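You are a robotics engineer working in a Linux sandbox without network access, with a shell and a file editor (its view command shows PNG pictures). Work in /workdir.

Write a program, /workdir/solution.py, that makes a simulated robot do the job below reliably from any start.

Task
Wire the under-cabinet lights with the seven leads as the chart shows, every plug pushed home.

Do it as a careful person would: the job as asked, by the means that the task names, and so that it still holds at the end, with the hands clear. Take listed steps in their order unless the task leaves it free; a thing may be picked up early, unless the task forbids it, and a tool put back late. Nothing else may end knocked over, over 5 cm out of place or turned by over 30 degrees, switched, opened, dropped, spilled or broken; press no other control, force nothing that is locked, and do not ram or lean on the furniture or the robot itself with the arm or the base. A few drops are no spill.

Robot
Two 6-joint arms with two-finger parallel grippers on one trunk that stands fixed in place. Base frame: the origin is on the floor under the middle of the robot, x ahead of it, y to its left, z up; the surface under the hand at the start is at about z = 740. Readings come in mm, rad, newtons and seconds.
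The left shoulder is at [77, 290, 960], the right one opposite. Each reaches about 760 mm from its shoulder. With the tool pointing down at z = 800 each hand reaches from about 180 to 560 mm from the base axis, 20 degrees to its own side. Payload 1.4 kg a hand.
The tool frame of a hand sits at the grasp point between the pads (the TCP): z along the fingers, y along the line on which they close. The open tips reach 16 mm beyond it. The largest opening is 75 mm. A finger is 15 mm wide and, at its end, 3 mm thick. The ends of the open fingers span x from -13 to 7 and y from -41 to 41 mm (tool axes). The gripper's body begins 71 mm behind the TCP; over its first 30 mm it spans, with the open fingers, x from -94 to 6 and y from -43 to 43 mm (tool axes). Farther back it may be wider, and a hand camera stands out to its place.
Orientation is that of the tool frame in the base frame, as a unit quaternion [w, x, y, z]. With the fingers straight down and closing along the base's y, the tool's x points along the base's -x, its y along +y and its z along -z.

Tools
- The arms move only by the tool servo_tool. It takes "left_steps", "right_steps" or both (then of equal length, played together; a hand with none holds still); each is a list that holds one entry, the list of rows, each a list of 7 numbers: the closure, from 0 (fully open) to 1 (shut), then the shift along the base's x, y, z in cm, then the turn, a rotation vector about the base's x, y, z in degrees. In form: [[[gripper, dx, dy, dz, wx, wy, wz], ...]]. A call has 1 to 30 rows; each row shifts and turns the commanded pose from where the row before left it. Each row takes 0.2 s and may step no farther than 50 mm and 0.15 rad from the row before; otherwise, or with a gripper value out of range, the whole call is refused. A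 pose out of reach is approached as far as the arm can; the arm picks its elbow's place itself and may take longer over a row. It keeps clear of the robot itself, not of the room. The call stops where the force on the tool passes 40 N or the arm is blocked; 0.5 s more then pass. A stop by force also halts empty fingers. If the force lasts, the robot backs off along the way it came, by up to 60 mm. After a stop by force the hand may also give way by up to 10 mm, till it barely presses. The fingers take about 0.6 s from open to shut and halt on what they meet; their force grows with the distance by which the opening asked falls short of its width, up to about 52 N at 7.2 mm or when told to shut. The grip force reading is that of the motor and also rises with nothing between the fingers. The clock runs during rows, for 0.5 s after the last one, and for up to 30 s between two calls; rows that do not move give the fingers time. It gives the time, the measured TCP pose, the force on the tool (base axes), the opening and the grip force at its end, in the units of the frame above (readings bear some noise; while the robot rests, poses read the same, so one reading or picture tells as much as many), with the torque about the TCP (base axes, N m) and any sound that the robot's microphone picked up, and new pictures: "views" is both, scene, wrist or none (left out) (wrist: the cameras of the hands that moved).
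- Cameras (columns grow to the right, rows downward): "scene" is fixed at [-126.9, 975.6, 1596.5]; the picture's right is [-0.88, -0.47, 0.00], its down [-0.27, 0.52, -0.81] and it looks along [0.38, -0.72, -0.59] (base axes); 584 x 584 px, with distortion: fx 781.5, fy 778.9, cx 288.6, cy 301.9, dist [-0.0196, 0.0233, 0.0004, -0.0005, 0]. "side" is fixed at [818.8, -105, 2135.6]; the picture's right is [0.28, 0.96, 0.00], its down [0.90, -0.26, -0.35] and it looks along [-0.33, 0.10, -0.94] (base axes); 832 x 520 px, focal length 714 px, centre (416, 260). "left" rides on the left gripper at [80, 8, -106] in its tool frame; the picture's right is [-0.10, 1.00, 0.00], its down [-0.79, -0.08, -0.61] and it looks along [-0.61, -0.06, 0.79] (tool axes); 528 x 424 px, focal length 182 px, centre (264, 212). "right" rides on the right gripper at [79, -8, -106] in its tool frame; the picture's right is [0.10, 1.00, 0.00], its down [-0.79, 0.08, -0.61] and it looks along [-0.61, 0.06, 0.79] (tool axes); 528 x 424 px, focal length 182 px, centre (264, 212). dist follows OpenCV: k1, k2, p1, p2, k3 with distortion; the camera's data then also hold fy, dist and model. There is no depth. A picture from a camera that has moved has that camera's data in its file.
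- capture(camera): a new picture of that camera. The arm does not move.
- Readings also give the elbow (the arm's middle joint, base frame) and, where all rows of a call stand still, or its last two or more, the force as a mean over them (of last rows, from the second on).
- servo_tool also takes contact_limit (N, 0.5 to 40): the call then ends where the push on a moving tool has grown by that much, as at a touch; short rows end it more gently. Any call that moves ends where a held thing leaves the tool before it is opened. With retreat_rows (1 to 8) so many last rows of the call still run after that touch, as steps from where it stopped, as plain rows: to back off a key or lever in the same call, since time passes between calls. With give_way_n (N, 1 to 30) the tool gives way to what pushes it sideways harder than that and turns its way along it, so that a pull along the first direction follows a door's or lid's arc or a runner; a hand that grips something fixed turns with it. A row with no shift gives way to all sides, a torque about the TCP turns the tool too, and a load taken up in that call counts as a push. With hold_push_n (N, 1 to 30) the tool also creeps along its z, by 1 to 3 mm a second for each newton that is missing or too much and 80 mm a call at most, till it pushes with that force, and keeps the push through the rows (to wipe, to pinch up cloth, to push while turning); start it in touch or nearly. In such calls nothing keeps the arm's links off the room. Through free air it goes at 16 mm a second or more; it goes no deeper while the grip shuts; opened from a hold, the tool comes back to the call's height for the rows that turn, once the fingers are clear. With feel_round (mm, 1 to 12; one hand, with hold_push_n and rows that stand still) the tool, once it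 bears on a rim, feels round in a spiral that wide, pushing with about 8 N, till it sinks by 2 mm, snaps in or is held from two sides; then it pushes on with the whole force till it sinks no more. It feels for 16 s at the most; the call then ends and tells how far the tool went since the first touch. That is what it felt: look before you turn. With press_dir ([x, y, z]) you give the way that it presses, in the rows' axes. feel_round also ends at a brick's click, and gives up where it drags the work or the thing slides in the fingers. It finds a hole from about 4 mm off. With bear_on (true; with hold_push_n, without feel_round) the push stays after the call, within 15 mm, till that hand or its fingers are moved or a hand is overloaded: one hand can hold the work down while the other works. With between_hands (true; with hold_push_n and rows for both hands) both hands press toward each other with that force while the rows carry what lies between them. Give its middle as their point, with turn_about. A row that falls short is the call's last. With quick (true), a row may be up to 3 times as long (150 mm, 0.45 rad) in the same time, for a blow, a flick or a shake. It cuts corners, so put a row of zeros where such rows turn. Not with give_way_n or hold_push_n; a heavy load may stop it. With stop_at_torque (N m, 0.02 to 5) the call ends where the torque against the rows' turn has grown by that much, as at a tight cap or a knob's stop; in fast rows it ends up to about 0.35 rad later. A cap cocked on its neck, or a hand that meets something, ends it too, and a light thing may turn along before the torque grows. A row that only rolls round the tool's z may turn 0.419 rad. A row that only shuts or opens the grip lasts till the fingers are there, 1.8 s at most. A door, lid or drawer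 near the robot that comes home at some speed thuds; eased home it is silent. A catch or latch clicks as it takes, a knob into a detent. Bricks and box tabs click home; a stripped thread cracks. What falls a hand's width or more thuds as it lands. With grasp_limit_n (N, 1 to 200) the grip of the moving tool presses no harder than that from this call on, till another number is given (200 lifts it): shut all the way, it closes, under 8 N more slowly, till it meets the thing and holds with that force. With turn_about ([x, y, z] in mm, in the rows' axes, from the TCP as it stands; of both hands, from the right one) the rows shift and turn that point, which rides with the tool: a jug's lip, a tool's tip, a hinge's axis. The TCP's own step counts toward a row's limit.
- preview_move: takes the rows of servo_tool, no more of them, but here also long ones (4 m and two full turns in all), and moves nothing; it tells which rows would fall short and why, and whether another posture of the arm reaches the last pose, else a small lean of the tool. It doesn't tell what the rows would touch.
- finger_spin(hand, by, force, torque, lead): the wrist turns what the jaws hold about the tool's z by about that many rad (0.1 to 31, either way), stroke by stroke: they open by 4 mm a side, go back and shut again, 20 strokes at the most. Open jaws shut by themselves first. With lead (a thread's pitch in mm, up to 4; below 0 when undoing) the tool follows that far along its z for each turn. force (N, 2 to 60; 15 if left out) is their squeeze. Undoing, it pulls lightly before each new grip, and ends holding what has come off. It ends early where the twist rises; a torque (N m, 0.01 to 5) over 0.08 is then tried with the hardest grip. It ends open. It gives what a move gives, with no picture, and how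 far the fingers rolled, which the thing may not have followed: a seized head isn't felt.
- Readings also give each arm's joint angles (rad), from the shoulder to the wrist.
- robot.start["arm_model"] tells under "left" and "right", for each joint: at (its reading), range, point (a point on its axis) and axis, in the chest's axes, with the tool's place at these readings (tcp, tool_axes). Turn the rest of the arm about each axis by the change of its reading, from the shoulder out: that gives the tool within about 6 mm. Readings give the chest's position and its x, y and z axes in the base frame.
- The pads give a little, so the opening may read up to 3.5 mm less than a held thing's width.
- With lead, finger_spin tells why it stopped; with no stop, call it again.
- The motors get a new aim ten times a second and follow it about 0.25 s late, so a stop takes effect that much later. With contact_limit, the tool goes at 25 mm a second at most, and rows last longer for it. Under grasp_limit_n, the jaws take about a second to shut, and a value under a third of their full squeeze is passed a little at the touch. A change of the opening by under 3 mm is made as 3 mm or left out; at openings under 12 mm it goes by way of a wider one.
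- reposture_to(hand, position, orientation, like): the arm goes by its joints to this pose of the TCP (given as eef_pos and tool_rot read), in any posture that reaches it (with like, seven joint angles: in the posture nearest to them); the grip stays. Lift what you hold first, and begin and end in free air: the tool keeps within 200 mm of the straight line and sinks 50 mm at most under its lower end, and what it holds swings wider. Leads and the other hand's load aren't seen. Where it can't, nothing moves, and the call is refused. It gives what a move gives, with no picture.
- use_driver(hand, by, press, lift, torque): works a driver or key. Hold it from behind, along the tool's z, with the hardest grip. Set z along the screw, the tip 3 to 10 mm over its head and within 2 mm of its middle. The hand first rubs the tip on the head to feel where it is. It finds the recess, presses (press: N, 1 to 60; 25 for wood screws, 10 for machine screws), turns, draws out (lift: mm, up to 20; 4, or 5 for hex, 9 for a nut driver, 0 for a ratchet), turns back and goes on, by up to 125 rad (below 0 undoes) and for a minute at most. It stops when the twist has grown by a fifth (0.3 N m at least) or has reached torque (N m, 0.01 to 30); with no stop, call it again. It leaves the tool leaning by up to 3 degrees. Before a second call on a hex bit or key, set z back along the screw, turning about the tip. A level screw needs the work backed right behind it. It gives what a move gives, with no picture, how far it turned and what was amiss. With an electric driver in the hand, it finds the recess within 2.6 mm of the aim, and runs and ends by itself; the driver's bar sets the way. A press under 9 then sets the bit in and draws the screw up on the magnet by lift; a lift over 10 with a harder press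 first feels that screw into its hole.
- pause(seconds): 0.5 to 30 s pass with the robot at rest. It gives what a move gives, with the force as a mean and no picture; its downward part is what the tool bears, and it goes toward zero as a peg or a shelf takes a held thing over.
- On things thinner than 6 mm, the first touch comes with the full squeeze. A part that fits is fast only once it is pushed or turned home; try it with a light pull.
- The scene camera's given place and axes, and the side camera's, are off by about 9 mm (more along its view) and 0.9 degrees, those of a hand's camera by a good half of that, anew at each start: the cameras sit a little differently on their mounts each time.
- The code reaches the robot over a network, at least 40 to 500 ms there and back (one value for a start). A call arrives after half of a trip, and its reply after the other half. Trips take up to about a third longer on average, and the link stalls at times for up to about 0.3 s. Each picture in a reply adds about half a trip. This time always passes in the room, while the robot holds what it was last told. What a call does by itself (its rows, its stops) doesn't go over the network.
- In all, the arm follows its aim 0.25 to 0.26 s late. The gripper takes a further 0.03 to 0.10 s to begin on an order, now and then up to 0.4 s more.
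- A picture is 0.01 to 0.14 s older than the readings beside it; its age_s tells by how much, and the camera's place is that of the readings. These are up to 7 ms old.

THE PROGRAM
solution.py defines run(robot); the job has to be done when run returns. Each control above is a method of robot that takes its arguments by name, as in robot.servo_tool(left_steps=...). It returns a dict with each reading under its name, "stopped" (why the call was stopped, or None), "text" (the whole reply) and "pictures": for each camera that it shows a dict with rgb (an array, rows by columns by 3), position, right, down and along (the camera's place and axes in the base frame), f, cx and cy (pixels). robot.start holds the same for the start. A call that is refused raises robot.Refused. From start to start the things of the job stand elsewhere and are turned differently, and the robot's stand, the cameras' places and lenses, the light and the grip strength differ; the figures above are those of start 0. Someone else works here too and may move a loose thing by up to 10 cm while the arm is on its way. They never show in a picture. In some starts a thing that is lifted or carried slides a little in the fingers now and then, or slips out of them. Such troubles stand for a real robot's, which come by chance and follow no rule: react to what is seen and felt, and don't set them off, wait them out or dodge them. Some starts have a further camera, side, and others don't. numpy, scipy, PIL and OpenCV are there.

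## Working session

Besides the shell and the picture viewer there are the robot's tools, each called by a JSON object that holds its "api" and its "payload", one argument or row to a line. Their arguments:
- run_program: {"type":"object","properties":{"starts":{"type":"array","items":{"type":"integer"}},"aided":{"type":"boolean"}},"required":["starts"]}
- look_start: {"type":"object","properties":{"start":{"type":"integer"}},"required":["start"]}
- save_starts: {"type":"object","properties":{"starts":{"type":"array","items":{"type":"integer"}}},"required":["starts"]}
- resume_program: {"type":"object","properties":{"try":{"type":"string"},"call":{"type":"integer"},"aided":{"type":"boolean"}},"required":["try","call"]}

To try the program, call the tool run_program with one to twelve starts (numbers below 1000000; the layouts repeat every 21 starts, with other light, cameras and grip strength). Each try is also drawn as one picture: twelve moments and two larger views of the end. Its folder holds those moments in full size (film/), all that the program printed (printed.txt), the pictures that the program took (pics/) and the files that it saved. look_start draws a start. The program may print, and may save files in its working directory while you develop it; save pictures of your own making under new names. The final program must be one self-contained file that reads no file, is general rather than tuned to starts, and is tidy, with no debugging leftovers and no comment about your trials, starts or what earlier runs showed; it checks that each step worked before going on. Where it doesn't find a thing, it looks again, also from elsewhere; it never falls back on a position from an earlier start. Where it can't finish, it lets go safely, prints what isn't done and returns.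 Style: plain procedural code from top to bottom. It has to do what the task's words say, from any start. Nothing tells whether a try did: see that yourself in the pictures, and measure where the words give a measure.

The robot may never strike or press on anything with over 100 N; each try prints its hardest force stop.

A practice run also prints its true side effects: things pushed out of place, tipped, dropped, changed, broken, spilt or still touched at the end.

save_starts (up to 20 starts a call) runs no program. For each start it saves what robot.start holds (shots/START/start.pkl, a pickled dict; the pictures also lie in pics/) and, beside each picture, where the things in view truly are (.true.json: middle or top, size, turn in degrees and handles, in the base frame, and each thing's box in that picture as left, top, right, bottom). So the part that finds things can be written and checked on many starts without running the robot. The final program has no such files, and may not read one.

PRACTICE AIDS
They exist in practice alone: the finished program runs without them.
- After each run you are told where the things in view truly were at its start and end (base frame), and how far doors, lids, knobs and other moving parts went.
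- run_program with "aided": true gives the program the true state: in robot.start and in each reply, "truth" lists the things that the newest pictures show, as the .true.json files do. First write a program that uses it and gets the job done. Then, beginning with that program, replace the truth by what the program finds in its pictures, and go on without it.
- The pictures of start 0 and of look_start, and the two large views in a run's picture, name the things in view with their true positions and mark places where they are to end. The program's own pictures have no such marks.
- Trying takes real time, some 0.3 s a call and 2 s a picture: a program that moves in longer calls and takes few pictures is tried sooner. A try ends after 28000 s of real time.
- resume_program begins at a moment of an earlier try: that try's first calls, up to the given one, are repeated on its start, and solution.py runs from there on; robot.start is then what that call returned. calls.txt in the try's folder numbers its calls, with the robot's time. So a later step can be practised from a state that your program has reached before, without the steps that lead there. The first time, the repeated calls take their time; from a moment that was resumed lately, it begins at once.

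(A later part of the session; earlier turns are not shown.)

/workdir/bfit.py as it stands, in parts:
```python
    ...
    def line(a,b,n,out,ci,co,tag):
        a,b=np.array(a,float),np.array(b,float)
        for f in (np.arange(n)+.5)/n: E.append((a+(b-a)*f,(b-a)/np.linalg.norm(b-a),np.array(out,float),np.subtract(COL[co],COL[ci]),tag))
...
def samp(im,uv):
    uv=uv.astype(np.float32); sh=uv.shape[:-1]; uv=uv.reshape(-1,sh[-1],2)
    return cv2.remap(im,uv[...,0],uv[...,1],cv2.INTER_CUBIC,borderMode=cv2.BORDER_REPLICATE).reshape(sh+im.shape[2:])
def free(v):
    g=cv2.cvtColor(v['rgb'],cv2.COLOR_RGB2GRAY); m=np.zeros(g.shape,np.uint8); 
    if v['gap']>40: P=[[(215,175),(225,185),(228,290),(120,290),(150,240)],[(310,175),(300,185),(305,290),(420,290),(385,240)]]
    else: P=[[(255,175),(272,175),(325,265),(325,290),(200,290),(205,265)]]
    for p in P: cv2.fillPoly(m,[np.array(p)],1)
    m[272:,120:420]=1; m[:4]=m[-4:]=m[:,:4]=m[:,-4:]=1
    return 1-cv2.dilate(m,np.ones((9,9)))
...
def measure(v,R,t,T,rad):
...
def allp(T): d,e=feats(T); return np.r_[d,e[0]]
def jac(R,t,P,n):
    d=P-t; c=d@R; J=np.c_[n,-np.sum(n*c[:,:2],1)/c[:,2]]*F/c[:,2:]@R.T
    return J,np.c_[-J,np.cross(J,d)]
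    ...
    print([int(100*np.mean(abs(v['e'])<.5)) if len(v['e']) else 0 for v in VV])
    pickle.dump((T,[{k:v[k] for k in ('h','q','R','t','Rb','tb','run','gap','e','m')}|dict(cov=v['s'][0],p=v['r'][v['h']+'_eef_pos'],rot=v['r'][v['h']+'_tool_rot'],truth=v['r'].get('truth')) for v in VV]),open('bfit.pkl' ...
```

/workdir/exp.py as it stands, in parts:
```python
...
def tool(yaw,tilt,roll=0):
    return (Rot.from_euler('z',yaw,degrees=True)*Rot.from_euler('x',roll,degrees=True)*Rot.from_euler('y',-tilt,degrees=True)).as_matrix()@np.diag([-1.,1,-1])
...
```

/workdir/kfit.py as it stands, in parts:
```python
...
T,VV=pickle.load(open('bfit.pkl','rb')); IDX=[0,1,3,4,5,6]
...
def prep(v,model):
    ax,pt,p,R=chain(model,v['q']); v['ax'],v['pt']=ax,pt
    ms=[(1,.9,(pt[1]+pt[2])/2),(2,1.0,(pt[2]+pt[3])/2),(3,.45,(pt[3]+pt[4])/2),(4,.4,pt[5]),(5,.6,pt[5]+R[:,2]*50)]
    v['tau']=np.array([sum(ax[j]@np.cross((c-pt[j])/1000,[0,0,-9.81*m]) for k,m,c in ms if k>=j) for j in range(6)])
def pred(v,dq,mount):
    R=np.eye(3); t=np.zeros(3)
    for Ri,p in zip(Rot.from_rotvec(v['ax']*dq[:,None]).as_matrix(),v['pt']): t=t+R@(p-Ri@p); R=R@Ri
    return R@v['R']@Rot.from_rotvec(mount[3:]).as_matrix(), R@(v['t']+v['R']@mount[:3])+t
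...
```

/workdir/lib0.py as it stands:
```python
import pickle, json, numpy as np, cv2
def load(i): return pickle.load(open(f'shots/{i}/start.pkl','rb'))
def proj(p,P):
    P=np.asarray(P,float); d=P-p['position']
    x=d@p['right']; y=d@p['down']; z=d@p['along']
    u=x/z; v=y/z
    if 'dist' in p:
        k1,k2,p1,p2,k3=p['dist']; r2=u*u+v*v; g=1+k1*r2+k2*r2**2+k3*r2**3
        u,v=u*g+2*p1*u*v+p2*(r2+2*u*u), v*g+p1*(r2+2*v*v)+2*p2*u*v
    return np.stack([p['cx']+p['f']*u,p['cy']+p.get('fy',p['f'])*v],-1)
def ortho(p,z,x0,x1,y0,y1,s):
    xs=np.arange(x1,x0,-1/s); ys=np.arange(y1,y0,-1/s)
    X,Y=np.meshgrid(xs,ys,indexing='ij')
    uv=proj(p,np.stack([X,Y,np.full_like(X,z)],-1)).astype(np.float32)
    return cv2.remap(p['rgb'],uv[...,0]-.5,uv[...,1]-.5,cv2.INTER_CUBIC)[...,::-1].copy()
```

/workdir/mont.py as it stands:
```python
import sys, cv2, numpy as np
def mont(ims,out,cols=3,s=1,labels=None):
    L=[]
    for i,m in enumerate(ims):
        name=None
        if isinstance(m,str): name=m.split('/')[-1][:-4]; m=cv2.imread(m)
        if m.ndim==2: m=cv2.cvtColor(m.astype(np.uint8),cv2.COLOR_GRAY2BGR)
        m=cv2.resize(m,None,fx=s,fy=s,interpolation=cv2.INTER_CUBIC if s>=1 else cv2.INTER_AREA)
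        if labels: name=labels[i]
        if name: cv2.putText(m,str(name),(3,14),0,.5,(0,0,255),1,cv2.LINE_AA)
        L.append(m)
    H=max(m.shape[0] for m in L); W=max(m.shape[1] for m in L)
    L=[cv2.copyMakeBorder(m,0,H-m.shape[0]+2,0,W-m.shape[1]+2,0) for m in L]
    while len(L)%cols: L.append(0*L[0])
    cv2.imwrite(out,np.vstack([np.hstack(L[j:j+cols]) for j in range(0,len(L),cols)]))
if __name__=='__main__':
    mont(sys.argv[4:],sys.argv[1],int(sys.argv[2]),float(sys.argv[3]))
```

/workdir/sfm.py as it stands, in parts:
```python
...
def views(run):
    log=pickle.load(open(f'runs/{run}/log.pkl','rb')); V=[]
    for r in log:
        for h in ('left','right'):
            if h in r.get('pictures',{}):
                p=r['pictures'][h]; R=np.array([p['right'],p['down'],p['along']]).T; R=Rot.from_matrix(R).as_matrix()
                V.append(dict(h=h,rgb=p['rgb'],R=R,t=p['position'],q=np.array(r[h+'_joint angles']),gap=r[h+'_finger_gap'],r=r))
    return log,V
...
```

```bash
cd /workdir; cat > kfit2.py <<'E'
from kfit import *
import sys
def fit(V,basis,ps,verbose=True):
    nb=len(ps); na=6+nb; x=np.zeros(7+2*na); x[0]=520
    pr=np.r_[1e3,1e3,20,.01,.01,.1,.02,np.tile(np.r_[[4]*3,[.008]*3,ps],2)]
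    sk=lambda v:np.array([[0,-v[2],v[1]],[v[2],0,-v[0]],[-v[1],v[0],0]])
    for it in range(14):
        H=np.diag(1/pr**2); g=x/pr**2; g[0]=0; B=Rot.from_rotvec(x[3:6]).as_matrix(); E=[]
        for v in V:
            o=7+na*(v['h']=='right'); a=x[o:o+na]; A=basis(v); R,t=pred(v,A@a[6:],a[:6]); d=t-x[:3]-[0,0,740]
            e=np.r_[B.T@d/(1+x[6])+[0,0,740]-v['tb'],Rot.from_matrix(B.T@R@v['Rb'].T).as_rotvec()]
            J=np.zeros((6,len(x))); J[:3,:3]=-np.eye(3); J[:3,3:6]=sk(d); J[3:,3:6]=-np.eye(3); J[:3,6]=-d
            J[:3,o:o+3]=R; J[3:,o+3:o+6]=R; J[:,o+6:o+na]=np.r_[np.cross(v['ax'],t-v['pt']).T,v['ax'].T]@A
            W=np.linalg.inv(v['cov']*.5+np.diag([.15**2]*3+[.0007**2]*3)); w=1/(1+e@W@e/20*(it>3)); H+=w*J.T@W@J; g+=w*J.T@W@e; E.append(np.r_[e,e@W@e]); v['res']=e
        x-=np.linalg.solve(H,g)
    E=np.array(E)
    print('board',x[:3],np.degrees(x[3:6]),'scale %.4f'%x[6],'mad',1.48*np.median(abs(E[:,:3]),0),1.48*np.degrees(np.median(abs(E[:,3:6]),0)),'chi %.1f'%np.median(E[:,6]))
    if verbose:
        for a in (x[7:7+na],x[7+na:]): print('    mount',a[:3],np.degrees(a[3:6]),'|',*np.degrees(a[6:]).reshape(-1,6))
    return x
I=np.eye(6)
def data(run):
    V=[v for v in VV if v['run']==run]; M=load(int(run[9:]))['arm_model']
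    for i,v in enumerate(V): prep(v,M[v['h']]); L=[u for u in V[:i+1] if u['h']==v['h']]; v['dir']=np.sign(v['q']-L[-2 if len(L)>1 else -1]['q'])[IDX]
    return [v for v in V if np.mean(abs(v['e'])<.5)>.8 and len(v['e'])>60]
if __name__=='__main__':
  for run in ('003_start11','003_start7','003_start3'):
    V=data(run); print(run)
    fit(V,lambda v:I,[.04]*6)
    fit(V,lambda v:np.c_[I,np.diag(v['tau'])],[.04]*6+[.02]*6)
    fit(V,lambda v:np.c_[I,np.diag(v['tau']),np.diag(v['dir'])],[.04]*6+[.02]*6+[.01]*6)
    fit(V,lambda v:np.c_[I,np.diag(v['tau']),np.diag(v['dir']),np.diag(np.tanh(v['tau']/.03))],[.04]*6+[.02]*6+[.01]*12,0)
    fit(V,lambda v:np.c_[I,np.diag(v['tau']),np.diag(v['dir']),np.diag(v['q'][IDX]-[0,.5,1.5,.5,1.57,0])],[.04]*6+[.02]*6+[.01]*12,0)
E
time python3 kfit2.py
```

```text
003_start11
board [499.82   3.48  -4.81] [ 0.06  0.98 -0.38] scale 0.0061 mad [0.63 0.57 0.89] [0.07 0.21 0.1 ] chi 15.5
    mount [  0.2   -5.75 -10.55] [-0.12  0.16  0.04] | [ 0.39  0.88  0.01  0.87 -0.02 -5.84]
    mount [-2.    6.32 -7.42] [ 0.15 -0.24 -0.42] | [-1.12  0.75  0.58  1.24 -2.39 -2.89]
board [499.2    3.04  -4.15] [ 0.04  0.98 -0.42] scale 0.0041 mad [0.6  0.64 0.63] [0.05 0.19 0.11] chi 9.3
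    mount [-0.36 -6.47 -8.75] [-0.17  0.06  0.16] | [ 0.4   0.18 -0.16  0.94 -0.01 -5.71] [ 0.    0.04  0.06  0.33  0.51 -0.  ]
    mount [ 0.06  5.87 -6.08] [ 0.18 -0.76  0.25] | [-1.08 -0.07  0.67  1.27 -2.32 -3.68] [0.   0.05 0.02 0.26 0.31 0.  ]
board [499.68   3.22  -3.21] [ 0.04  0.97 -0.39] scale 0.0042 mad [0.54 0.39 0.61] [0.05 0.18 0.05] chi 6.8
    mount [-0.39 -5.96 -8.82] [-0.26  0.07  0.16] | [ 0.39  0.22 -0.13  1.12 -0.03 -5.73] [ 0.    0.04  0.03  0.3   0.87 -0.  ] [-0.1  -0.01  0.01 -0.   -0.02 -0.01]
    mount [-1.01  6.64 -6.23] [ 0.12 -0.45 -0.05] | [-0.99  0.05  0.57  1.47 -2.25 -3.23] [0.   0.05 0.   0.23 0.57 0.  ] [-0.11 -0.01  0.01  0.01 -0.02 -0.  ]
board [499.73   3.24  -3.06] [ 0.04  0.96 -0.39] scale 0.0041 mad [0.53 0.42 0.63] [0.05 0.17 0.06] chi 6.6
board [499.9    3.32  -2.9 ] [ 0.03  0.97 -0.38] scale 0.0051 mad [0.52 0.44 0.61] [0.05 0.18 0.05] chi 6.5
003_start7
board [499.76 104.68  -7.72] [ 0.04  1.47 -0.  ] scale 0.0053 mad [0.82 0.58 0.64] [0.1  0.22 0.07] chi 21.1
    mount [ 3.38  1.78 -5.17] [ 0.05 -0.15 -0.29] | [ 0.11  1.55 -0.31  1.53  0.14  1.36]
    mount [-3.97 -1.2   5.51] [ 0.41 -0.44  0.32] | [-0.35  1.42  0.12  0.93 -0.37  0.02]
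board [498.51 104.4   -7.01] [0.03 1.55 0.  ] scale 0.0021 mad [0.63 0.53 0.53] [0.06 0.17 0.1 ] chi 12.0
    mount [ 2.45  0.96 -3.6 ] [ 0.11 -0.18 -0.28] | [ 0.12  0.62 -0.42  1.56  0.18  1.42] [ 0.    0.06  0.07  0.36  0.31 -0.  ]
    mount [-3.68 -1.96  7.93] [ 0.43 -0.39  0.31] | [-0.21  0.31  0.04  1.08 -0.26  0.2 ] [0.   0.07 0.06 0.41 0.68 0.  ]
board [498.75 104.8   -5.74] [0.04 1.55 0.06] scale 0.0013 mad [0.48 0.41 0.48] [0.07 0.16 0.08] chi 7.0
    mount [ 2.41  1.55 -3.63] [-0.02 -0.2  -0.24] | [ 0.1   0.59 -0.35  1.8   0.18  1.45] [ 0.    0.06  0.03  0.32  0.73 -0.  ] [-0.09 -0.02  0.   -0.01 -0.01  0.01]
    mount [-4.27 -1.17  8.24] [ 0.36 -0.17  0.11] | [-0.08  0.38 -0.1   1.32 -0.2   0.53] [0.   0.07 0.04 0.43 1.02 0.  ] [-0.11 -0.01  0.01  0.01 -0.02 -0.  ]
board [498.72 104.78  -5.69] [0.04 1.55 0.05] scale 0.0013 mad [0.49 0.4  0.48] [0.07 0.16 0.07] chi 6.7
board [497.8  104.89  -5.11] [0.03 1.54 0.05] scale -0.0009 mad [0.45 0.33 0.69] [0.06 0.17 0.07] chi 6.9
003_start3
board [547.14  54.36  -6.46] [-0.08  0.99 -0.18] scale 0.0052 mad [0.94 0.82 0.78] [0.11 0.22 0.11] chi 19.1
    mount [-1.86  1.4  -3.45] [ 0.11 -0.01  0.18] | [ 0.27  1.53 -0.26  1.58  0.59 -2.94]
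    mount [-0.96  6.7   6.78] [-0.03 -0.12 -0.21] | [-0.36  0.96  0.46  1.72 -0.56 -1.35]
board [546.94  54.19  -7.19] [-0.1   1.01 -0.16] scale 0.0035 mad [0.87 0.82 0.88] [0.06 0.25 0.13] chi 13.8
    mount [-2.09  0.21 -1.51] [ 0.12 -0.11  0.21] | [ 0.29  1.09 -0.05  1.58  0.64 -2.79] [ 0.    0.03 -0.03  0.38  0.23  0.  ]
    mount [-0.74  5.66  9.42] [-0.09 -0.16 -0.11] | [-0.26  0.3  -0.4   1.85 -0.44 -1.36] [0.   0.04 0.18 0.27 0.87 0.  ]
board [547.42  54.4   -6.22] [-0.12  1.02 -0.14] scale 0.0033 mad [0.73 0.59 0.9 ] [0.07 0.22 0.08] chi 7.1
    mount [-2.08  1.01 -1.09] [-0.01 -0.15  0.23] | [ 0.31  1.    0.08  1.74  0.67 -2.76] [ 0.    0.03 -0.06  0.38  0.81 -0.  ] [-0.11 -0.02 -0.01 -0.01 -0.01 -0.01]
    mount [-1.25  6.58  9.32] [-0.13 -0.02 -0.21] | [-0.17  0.44 -0.41  2.07 -0.38 -1.18] [0.   0.04 0.13 0.23 1.1  0.  ] [-0.09 -0.02  0.03  0.01 -0.01 -0.01]
board [547.44  54.35  -6.24] [-0.11  1.02 -0.14] scale 0.0033 mad [0.73 0.55 0.91] [0.07 0.22 0.08] chi 6.5
board [547.82  54.64  -5.94] [-0.1   1.02 -0.11] scale 0.0034 mad [0.75 0.5  0.95] [0.06 0.21 0.08] chi 7.6
real	0m2.604s
user	0m2.720s
sys	0m0.058s
```

```bash
cd /workdir; cat > t1.py <<'E'
from bfit import *
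import warnings; warnings.simplefilter('ignore')
T,VV=pickle.load(open('bfit.pkl','rb'))
k=0
for run in ('003_start11','003_start7','003_start3'):
    for v in views(run)[1]: VV[k]['rgb']=v['rgb']; k+=1
s=4
Z,Y=np.meshgrid(np.arange(812,728,-1/s),np.arange(310,-90,-1/s),indexing='ij'); G=np.stack([0*Z,Y,Z],-1); out=[]
for lo,hi in ((15,32),(32,45),(50,65)):
    L=[]
    for v in VV:
        el=np.degrees(np.arctan2(v['tb'][2]-770,-v['tb'][0]))
        if not lo<el<hi: continue
        im=v['rgb'].astype(np.float32); im[free(v)==0]=np.nan; uv=pr(v['Rb'],v['tb'],G).astype(np.float32)
        o=cv2.remap(im,uv[...,0],uv[...,1],cv2.INTER_CUBIC,borderValue=(np.nan,)*3); o[(np.linalg.norm(G-v['tb'],axis=-1)>290)]=np.nan; L.append(o.astype(np.float16))
    o=np.clip(np.nan_to_num(np.nanmedian(L,0))[...,::-1],0,255).astype(np.uint8).copy()
    for z in range(730,811,10): cv2.line(o,(0,(812-z)*s),(12,(812-z)*s),(0,0,255)); cv2.putText(o,str(z),(12,(812-z)*s+4),0,.35,(0,0,255))
    out.append(o)
cv2.imwrite('v/a.png',np.vstack(out))
E
python3 t1.py 2>&1 | tail -3
```

```text
(no output)
```

View /workdir/v/a.png

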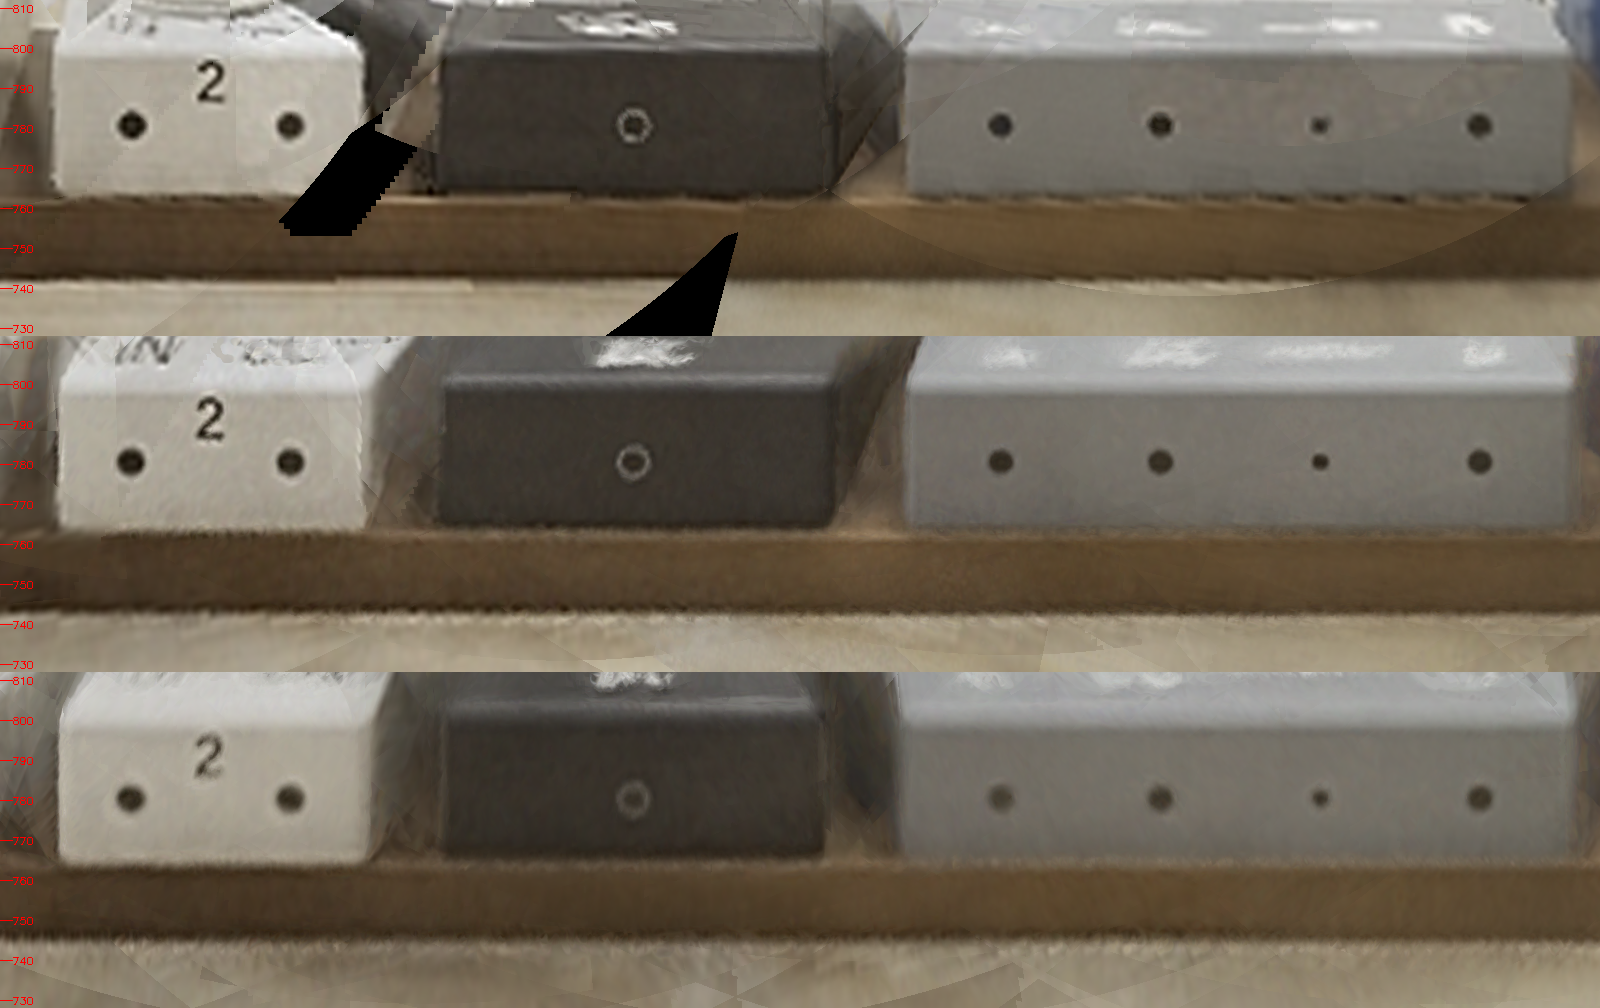

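```bash
cd /workdir
python3 - <<'E'
from lib0 import *
from mont import mont
import json
print({t['centre'][2] for i in range(20) for t in json.load(open(f'shots/{i}/pics/000_side.true.json'))['things'] if 'plug' in t['name']})
ims=[];lab=[]
for i,h,x0 in ((12,'left',60),(19,'left',40),(3,'left',60),(8,'left',20),(6,'right',270),(1,'right',220),(10,'right',200),(9,'left',30)):
    im=load(i)['pictures'][h]['rgb'][50:230,x0:x0+200]; f=cv2.GaussianBlur(im.astype(np.float32),(0,0),.7)
    c=np.log(f[...,2]+10)-.5*np.log(f[...,0]+10)-.5*np.log(f[...,1]+10); c-=np.median(c)
    ims+=[im[...,::-1].copy(),np.clip(90+c*1000,0,255)]; lab+=[f'{i}{h}','']
mont(ims,'v/a.png',4,1.9,lab)
E
```

```text
{747.0, 748.0, 750.0}
```

View /workdir/v/a.png

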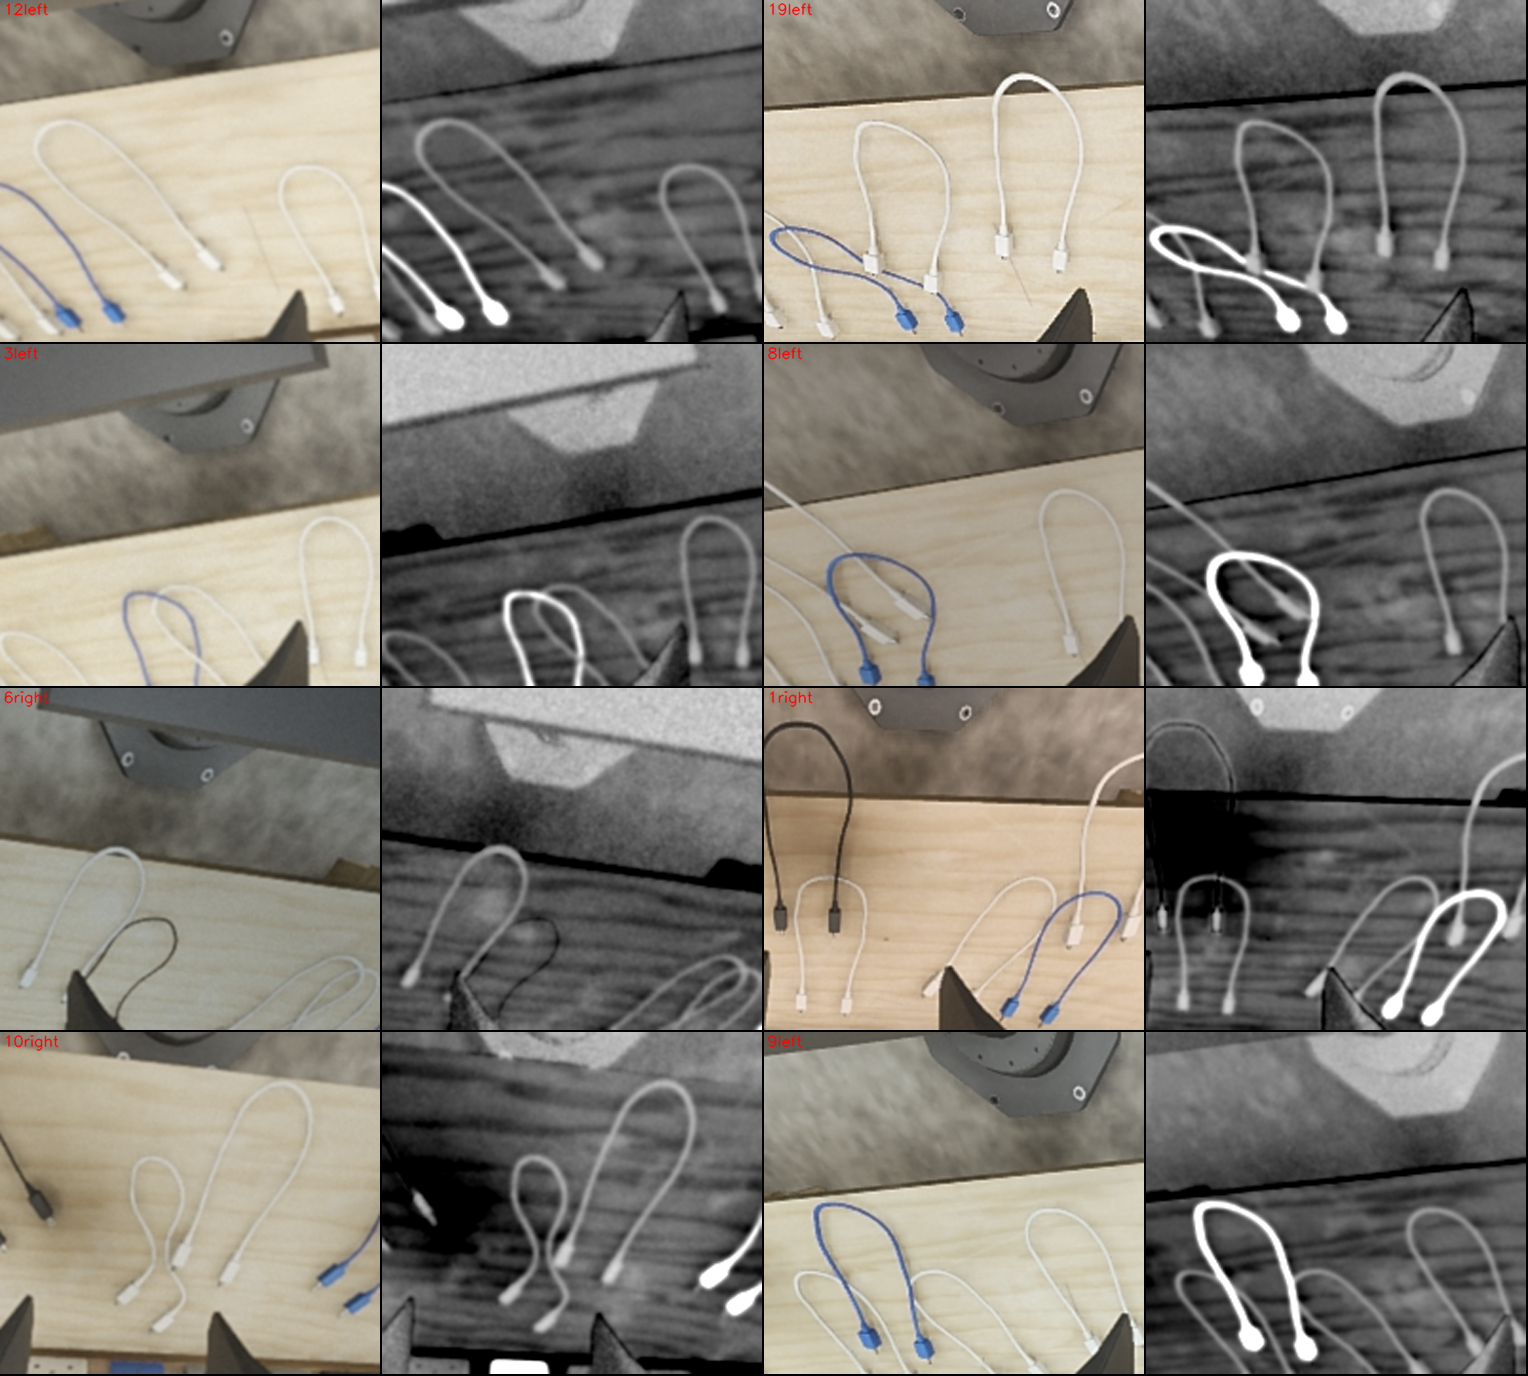

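```bash
cd /workdir; python3 - <<'E'
import pickle; from kin import *; from lib0 import load
np.set_printoptions(suppress=True,linewidth=200,precision=1)
log=pickle.load(open('runs/002_start0/log.pkl','rb')); m=load(0)['arm_model']['left']
C=[[400,400,900]]+[[440,y,830] for y in (400,300,200,100,100)]+[[440,100+d,830] for d in range(1,8)]+[[440,107,830+d] for d in range(1,8)]+[[440,107,837-d] for d in range(1,8)]
q0=None
for c,r in zip(C,log):
    q=np.array(r['left_joint angles']); qc,e=ik(m,np.array(c,float),tool(0,30),q); p,R=fk(m,q); q=q[[0,1,3,4,5,6]]
    if c==[440,100,830] and q0 is None: q0=qc
    if q0 is not None: print(c,'cmd',1000*(qc-q0),'meas',1000*(q-q0),'fk-read',p-r['left_eef_pos'])
E
```

```text
[440, 100, 830] cmd [0. 0. 0. 0. 0. 0.] meas [  2.7 -12.2  17.6 -11.7  -2.9   2.7] fk-read [-0.3 -0.5  0.2]
[440, 100, 830] cmd [-0.  0. -0.  0. -0.  0.] meas [  0.7 -12.2  12.6  -8.7  -2.9   0.7] fk-read [ 0.5 -0.3  0.9]
[440, 101, 830] cmd [-2.2 -1.7  2.8 -1.6 -1.  -2. ] meas [ -2.3 -12.2  14.6  -9.7  -2.9  -2.3] fk-read [-0.2  0.1  0.4]
[440, 102, 830] cmd [-4.4 -3.5  5.6 -3.2 -2.  -4.1] meas [ -4.3 -10.2  15.6 -11.7  -3.9  -6.3] fk-read [-0.2 -0.1 -0.2]
[440, 103, 830] cmd [-6.6 -5.2  8.4 -4.7 -2.9 -6.1] meas [ -4.3 -12.2  15.6 -11.7  -2.9  -4.3] fk-read [0.2 0.  0.5]
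[440, 104, 830] cmd [-8.9 -6.9 11.1 -6.3 -3.9 -8.2] meas [ -7.3 -12.2  15.6 -11.7  -3.9  -8.3] fk-read [ 0.2 -0.3  0.8]
[440, 105, 830] cmd [-11.1  -8.6  13.9  -7.9  -4.9 -10.3] meas [ -7.3 -12.2  15.6 -11.7  -3.9  -8.3] fk-read [ 0.2 -0.3  0.8]
[440, 106, 830] cmd [-13.3 -10.3  16.6  -9.4  -5.9 -12.3] meas [-13.3 -12.2  19.6 -15.7  -5.9 -11.3] fk-read [0.5 0.3 0.7]
[440, 107, 830] cmd [-15.5 -12.   19.3 -10.9  -6.9 -14.4] meas [-16.3 -12.2  22.6 -15.7  -7.9 -16.3] fk-read [ 0.4 -0.2  0.3]
[440, 107, 831] cmd [-15.5 -14.   17.7  -7.4  -6.9 -14.4] meas [-14.3 -12.2  22.6 -15.7  -5.9 -16.3] fk-read [ 0.3 -0.6  0.2]
[440, 107, 832] cmd [-15.5 -16.   16.2  -3.8  -6.9 -14.4] meas [-13.3 -13.2  22.6 -11.7  -5.9 -14.3] fk-read [ 0.1  0.2 -0.3]
[440, 107, 833] cmd [-15.5 -18.   14.6  -0.3  -6.9 -14.4] meas [-14.3 -13.2  21.6  -8.7  -5.9 -16.3] fk-read [ 0.3  0.3 -0. ]
[440, 107, 834] cmd [-15.5 -19.9  13.    3.3  -6.9 -14.4] meas [-14.3 -15.2  21.6  -4.7  -7.9 -16.3] fk-read [-0.5 -0.3 -0.4]
[440, 107, 835] cmd [-15.5 -21.9  11.4   6.8  -6.9 -14.4] meas [-14.3 -15.2  17.6  -1.7  -5.9 -16.3] fk-read [-0.3  0.2 -0.5]
[440, 107, 836] cmd [-15.5 -23.8   9.8  10.4  -6.9 -14.4] meas [-14.3 -17.2  14.6   4.3  -5.9 -16.3] fk-read [-0.4  0.1 -0.2]
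[440, 107, 837] cmd [-15.5 -25.8   8.2  14.   -6.9 -14.4] meas [-14.3 -18.2  12.6   7.3  -5.9 -16.3] fk-read [-0.3  0.5 -0.6]
[440, 107, 836] cmd [-15.5 -23.8   9.8  10.4  -6.9 -14.4] meas [-14.3 -18.2  12.6   7.3  -7.9 -16.3] fk-read [-0.8 -0.3 -0.5]
[440, 107, 835] cmd [-15.5 -21.9  11.4   6.8  -6.9 -14.4] meas [-16.3 -18.2  14.6   0.3  -7.9 -16.3] fk-read [-0.4  0.2 -0.3]
[440, 107, 834] cmd [-15.5 -19.9  13.    3.3  -6.9 -14.4] meas [-14.3 -18.2  14.6  -1.7  -5.9 -16.3] fk-read [-0.1  0.1 -0.4]
[440, 107, 833] cmd [-15.5 -18.   14.6  -0.3  -6.9 -14.4] meas [-14.3 -18.2  14.6  -2.7  -7.9 -16.3] fk-read [-0.7 -0.2 -0.1]
[440, 107, 832] cmd [-15.5 -16.   16.2  -3.8  -6.9 -14.4] meas [-16.3 -18.2  24.6  -9.7  -7.9 -16.3] fk-read [ 0.  -0.1 -0. ]
[440, 107, 831] cmd [-15.5 -14.   17.7  -7.4  -6.9 -14.4] meas [-14.3 -18.2  24.6  -9.7  -5.9 -16.3] fk-read [-0.3 -0.1  0. ]
[440, 107, 830] cmd [-15.5 -12.   19.3 -10.9  -6.9 -14.4] meas [-14.3 -17.2  26.6 -18.7  -7.9 -16.3] fk-read [-0.4 -0.1 -0. ]
```

```bash
cd /workdir; cat > t1.py <<'E'
from bfit import *
from mont import mont
T,VV=pickle.load(open('bfit.pkl','rb'))
k=0
for run in ('003_start11','003_start7','003_start3'):
    for v in views(run)[1]: VV[k]['rgb']=v['rgb']; k+=1
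ims=[];lab=[]
for run,b in (('003_start11',(499.5,3.3)),('003_start7',(499,104.7))):
    V=[v for v in VV if v['run']==run]; P={(t['name'],*t['centre'],t['yaw']) for v in V for t in v['truth'] if 'plug' in t['name']}
    for p in sorted(P)[::2][:6]:
        c=np.array(p[1:4])-[*b,0]; a=np.radians(p[4]+90)
        sc=[]
        for v in V:
            uv=pr(v['Rb'],v['tb'],c); d=v['tb']-c; sc.append(np.linalg.norm(d)**3/d[2]**2+1e4*(not(30<uv[0]<500 and 25<uv[1]<180))+100*(v['h']=='right'))
        v=V[np.argmin(sc)]; s=5; A,B=np.meshgrid(np.arange(-36,36,1/s),np.arange(18,-18,-1/s))
        G=c+np.stack([A*np.cos(a)-B*np.sin(a),A*np.sin(a)+B*np.cos(a),0*A],-1)
        o=samp(v['rgb'],pr(v['Rb'],v['tb'],G))[...,::-1].copy()
        for x in range(-30,31,10): cv2.line(o,((x+36)*s,170),((x+36)*s,180),(0,0,255))
        ims.append(o); lab.append(str(np.round(v['tb']-c)))
mont(ims,'v/a.png',4,1,lab)
E
python3 t1.py 2>&1 | tail -3
```

```text
(no output)
```

View /workdir/v/a.png

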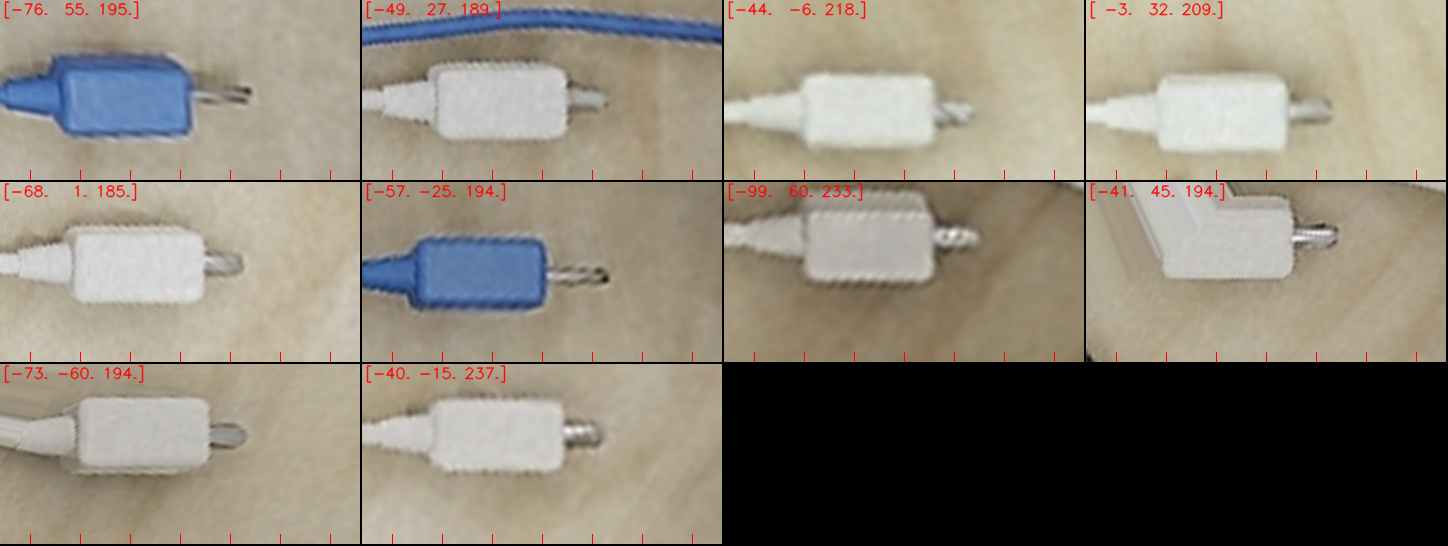

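```bash
cd /workdir
cat > pfit.py <<'E'
# joint offline fit of batten numbers with plugs lying at known height
from bfit import *
T,VV=pickle.load(open('bfit.pkl','rb')); k=0
for run in ('003_start11','003_start7','003_start3'):
    for v in views(run)[1]: VV[k]['rgb']=v['rgb']; k+=1
VV=[v for v in VV if np.mean(abs(v['e'])<.5)>.8 and len(v['e'])>60]
for v in VV:
    v.update(im=cv2.GaussianBlur(v['rgb'].astype(np.float32),(0,0),.6),free=free(v)); L=np.log(v['im']+10); v['ch']=L[...,2]-.5*L[...,0]-.5*L[...,1]; v['t0']=v['tb'].copy(); v['R0']=v['Rb'].copy()
PL=[]
for run,b in (('003_start11',(506,3.3)),('003_start7',(506,104.7)),('003_start3',(553,54))):
    for p in sorted({(t['name'],*t['centre'],t['yaw'],t['tilt']) for v in VV if v['run']==run for t in v['truth'] if 'plug' in t['name']}):
        a=np.radians(p[4]+90); c=np.array(p[1:4]); c[:2]+=(1 if 'white' in p[0] else -1)*np.array([np.cos(a),np.sin(a)])
        if p[5]==90: PL.append(dict(run=run,name=p[0],true=c,x=np.array([c[0]-b[0],c[1]-b[1],a])))
CORE=np.array([[x,y,z] for x in(-1,1) for y in(-1,1) for z in(-1,1)])*[10,5,5.]
def outline(v,x):
    Rz=Rot.from_euler('z',x[2]).as_matrix(); c=np.r_[x[:2],747]; P=CORE@Rz.T+c; uv=pr(v['Rb'],v['tb'],P)
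    z=((c-v['tb'])@v['Rb'])[2]
    if z<50 or np.linalg.norm(c-v['tb'])>260 or uv.min()<10 or uv[:,0].max()>518 or uv[:,1].max()>180: return None
    h=cv2.convexHull(uv.astype(np.float32),returnPoints=False)[:,0]; out=[]; ax=pr(v['Rb'],v['tb'],c+np.outer(np.r_[np.arange(-30,-11,2),np.arange(12,24,2)],Rz[:,0]))
    for a,b in zip(h,np.roll(h,1)):
        d=uv[b]-uv[a]; l=np.linalg.norm(d); n=np.array([d[1],-d[0]])/l; n*=np.sign(n@(uv[a]-uv.mean(0))); k=int(l/2.5)
        for f in (np.arange(k)+.5)/k:
            Q=CORE[a]+(CORE[b]-CORE[a])*f; q=pr(v['Rb'],v['tb'],Rz@Q+c); N=np.r_[n,-n@(q-C)/F]; N=v['Rb']@N/np.linalg.norm(N); Q=Q+2*N@Rz; q=pr(v['Rb'],v['tb'],Rz@Q+c)
            if np.linalg.norm(ax-q,axis=1).min()>4.5*F/z+1: out.append(np.r_[Q,n,q])
    return np.array(out) if len(out)>5 else None
def pmeas(v,x,rad):
    o=outline(v,x)
    if o is None: return None
    s=np.arange(-rad-1,rad+1.01,.5); p=samp(v['ch'],o[:,None,5:7]+s[None,:,None]*o[:,None,3:5]); d=p[:,:-2]-p[:,2:]; k=1+np.argmax(d[:,1:-1],1); i=np.arange(len(k))
    a,b,c=d[i,k-1],d[i,k],d[i,k+1]; ok=(b>.01)&(b>=a)&(b>=c); off=s[k+1]+.25*(a-c)/(a-2*b+c-1e-9)
    return np.c_[o[:,:5],np.sum(o[:,3:5]*o[:,5:7],1)+off][ok]
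keys=[k for k in T if k not in('dep','hs')]; nk=len(keys); N=nk+3*len(PL)+2; grow=np.zeros(2)
for it,rad in enumerate([7,7,5,4,3,3,2,2,2,2]):
    for v in VV:
        v['m']=measure(v,v['Rb'],v['tb'],T,2); v['pm']=[(j,m) for j,p in enumerate(PL) if p['run']==v['run'] for m in [pmeas(v,p['x'],rad)] if m is not None and len(m)>4]
    for sub in range(4):
        A=allp(T); D=np.stack([allp({**T,k:T[k]+1})-A for k in keys],-1); H=np.eye(N)*.05; g=np.zeros(N); es=[]
        for v in VV:
            m=v['m']; i=m[:,0].astype(int); e=np.sum(pr(v['Rb'],v['tb'],A[i])*m[:,1:3],1)-m[:,3]; w=m[:,4]**2/(1+(e/.6)**2)**2/.4**2; v['e']=e
            J,Jc=jac(v['Rb'],v['tb'],A[i],m[:,1:3]); Jt=np.zeros((len(e),N)); Jt[:,:nk]=np.einsum('ni,nik->nk',J,D[i])
            for j,m in v['pm']:
                x=PL[j]['x']; Q=m[:,:3]@Rot.from_euler('z',x[2]).as_matrix().T; P=Q+np.r_[x[:2],747]; b=int('blue' in PL[j]['name']); e2=np.sum(pr(v['Rb'],v['tb'],P)*m[:,3:5],1)-m[:,5]+grow[b]; es+=list(e2)
                J,Jc2=jac(v['Rb'],v['tb'],P,m[:,3:5]); J2=np.zeros((len(e2),N)); J2[:,nk+3*j:nk+3*j+3]=np.c_[J[:,:2],np.cross(Q,J)[:,2]]; J2[:,N-2+b]=it>2
                e=np.r_[e,e2]; w=np.r_[w,1/(1+(e2/(rad*.35))**2)**2/.6**2*(1 if it>2 else .01)]; Jc=np.r_[Jc,Jc2]; Jt=np.r_[Jt,J2]
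            p=np.r_[[1/10**2]*3,[1/.05**2]*3]
            Hc=Jc.T*w@Jc+np.diag(p); gc=Jc.T*w@e+p*np.r_[v['tb']-v['t0'],Rot.from_matrix(v['Rb']@v['R0'].T).as_rotvec()]; W=Jt.T*w@Jc; Hi=np.linalg.inv(Hc)
            H+=Jt.T*w@Jt-W@Hi@W.T; g+=Jt.T*w@e-W@Hi@gc; v['s']=(Hi,gc,W)
        d=-np.linalg.solve(H,g); grow+=d[-2:]
        for k,x in zip(keys,d): T[k]+=x
        for j,p in enumerate(PL): p['x']+=d[nk+3*j:nk+3*j+3]
        for v in VV:
            Hi,gc,W=v['s']; x=-Hi@(gc+W.T@d); v['tb']=v['tb']+x[:3]; v['Rb']=Rot.from_rotvec(x[3:]).as_matrix()@v['Rb']
    print(it,len(es),np.median(np.abs(es)),grow)
print({k:round(float(x),2) for k,x in T.items()})
for run in ('003_start11','003_start7','003_start3'):
    a=np.array([p['x'][:2] for p in PL if p['run']==run]); b=np.array([p['true'][:2] for p in PL if p['run']==run]); M,_=cv2.estimateAffinePartial2D(a,b,method=cv2.LMEDS)
    print(run,'scale %.4f yaw %.2f'%(np.hypot(*M[0,:2]),np.degrees(M[1,0])),M[:,2],np.round(np.linalg.norm(a@M[:,:2].T+M[:,2]-b,axis=1),1))
pickle.dump((T,[{k:v[k] for k in ('h','q','R','t','Rb','tb','run','gap','e','m','p','rot','truth')}|dict(cov=v['s'][0]) for v in VV]),open('bfit2.pkl','wb'))
E
time python3 pfit.py; sed -i 's/bfit.pkl/bfit2.pkl/' kfit.py; python3 - <<'E'
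from kfit2 import *
for run in ('003_start11','003_start7','003_start3'):
    fit(data(run),lambda v:np.c_[I,np.diag(v['tau']),np.diag(v['dir'])],[.04]*6+[.02]*6+[.01]*6)
E
```

```text
0 2450 0.6000323833821994 [0. 0.]
1 2581 0.4557738897404988 [0. 0.]
2 2574 0.42808539645453436 [0. 0.]
3 2576 0.20490018493824205 [ 0.01063968 -0.6357554 ]
4 2543 0.18854906486110407 [ 0.01023924 -0.62847852]
5 2546 0.18403366293484613 [ 0.0047882  -0.62002999]
6 2537 0.1736459076386751 [-0.00109418 -0.62383111]
7 2536 0.17434666025453557 [ 0.0023667  -0.62462913]
8 2539 0.17587663362497066 [ 0.00293269 -0.62759339]
9 2537 0.17560857309471015 [ 0.00164958 -0.62708325]
{'zs': 781.06, 'zb': 763.48, 'zt': 800.92, 'bx': 2.7, 'ds': 19.95, 'hs': 40.0, 'c0': 354.71, 'c1': 257.87, 'c2': 151.98, 'c4': -146.91, 'c5': -250.8, 'c6': -347.57, 'c7': -444.32, 'wl': 38.25, 'wd': 53.66, 'wh': 82.92, 'ws': 33.39, 'ldw': 38.11, 'ld0': 34.62, 'ld1': 75.97, 'lhw': 72.8, 'lh0': 35.12, 'lh1': 75.83, 'rx': 52.94, 'rr': 26.41, 'rz': 803.07, 'sx': 53.24, 'sr': 19.62, 'sz': 803.8, 'by0': 418.76, 'by1': -528.36, 'dep': 92.0, 'zd': 801.49, 'zh': 801.41, 'zw': 800.86}
003_start11 scale 1.0025 yaw 0.03 [511.34370653   5.03980872] [0.7 0.7 0.4 0.4 0.9 0.5 0.7]
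003_start7 scale 1.0016 yaw -0.03 [510.79076325 105.18910239] [1.3 0.7 0.7 0.8 0.5 1.2 0.5]
003_start3 scale 1.0004 yaw 0.04 [560.76517658  54.93437938] [1.  0.1 1.3 1.  0.4 0.6 0.2 0.5 0.2]
board [500.19   3.55  -3.95] [ 0.04  0.63 -0.36] scale 0.0023 mad [0.65 0.35 0.74] [0.06 0.18 0.06] chi 6.6
    mount [-0.46 -5.88 -8.96] [-0.24  0.05  0.24] | [ 0.32  0.27 -0.08  1.08 -0.05 -5.66] [0.   0.04 0.01 0.34 0.89 0.  ] [-0.1  -0.02  0.   -0.01 -0.02 -0.01]
    mount [-0.73  6.39 -6.16] [ 0.08 -0.5  -0.01] | [-0.97  0.14  0.55  1.4  -2.25 -3.31] [ 0.    0.05 -0.    0.25  0.6   0.  ] [-0.11 -0.01  0.01  0.01 -0.02  0.  ]
board [499.1  104.74  -6.69] [0.04 1.25 0.05] scale -0.0005 mad [0.54 0.34 0.59] [0.05 0.18 0.07] chi 7.1
    mount [ 2.24  1.31 -3.36] [-0.03 -0.2  -0.25] | [ 0.09  0.61 -0.26  1.71  0.19  1.44] [ 0.    0.06  0.02  0.4   0.82 -0.  ] [-0.09 -0.03 -0.   -0.01 -0.01  0.01]
    mount [-4.02 -1.26  8.17] [ 0.37 -0.22  0.13] | [-0.12  0.45 -0.03  1.23 -0.23  0.45] [0.   0.07 0.04 0.45 1.03 0.  ] [-0.11 -0.01  0.    0.01 -0.02 -0.01]
board [547.64  54.4   -7.3 ] [-0.11  0.72 -0.14] scale 0.0012 mad [0.83 0.64 0.93] [0.06 0.22 0.09] chi 9.9
    mount [-2.31  0.63 -0.96] [-0.04 -0.08  0.19] | [ 0.31  1.09 -0.12  1.69  0.65 -2.83] [ 0.    0.03 -0.02  0.37  0.87 -0.  ] [-0.11 -0.02 -0.01 -0.03 -0.01 -0.01]
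    mount [-0.74  6.2   9.48] [-0.1  -0.11 -0.16] | [-0.23  0.41 -0.35  1.94 -0.42 -1.3 ] [0.   0.04 0.14 0.26 1.01 0.  ] [-0.06 -0.01  0.03  0.01 -0.01 -0.01]
real	0m22.313s
user	0m27.839s
sys	0m0.748s
```

```bash
cd /workdir; cat > t1.py <<'E'
from bfit import *
from mont import mont
ims=[]
for run in ('003_start11','003_start7'):
    V=views(run)[1]
    for h in ('left','right'):
        im=np.median([v['rgb'] for v in V if v['h']==h and v['gap']>70],0)
        ims.append((255*(im[165:295,180:350,::-1]/255)**.6).astype(np.uint8))
mont(ims[:3],'v/a.png',3,3.2)
E
python3 t1.py 2>&1 | tail -3
```

```text
(no output)
```

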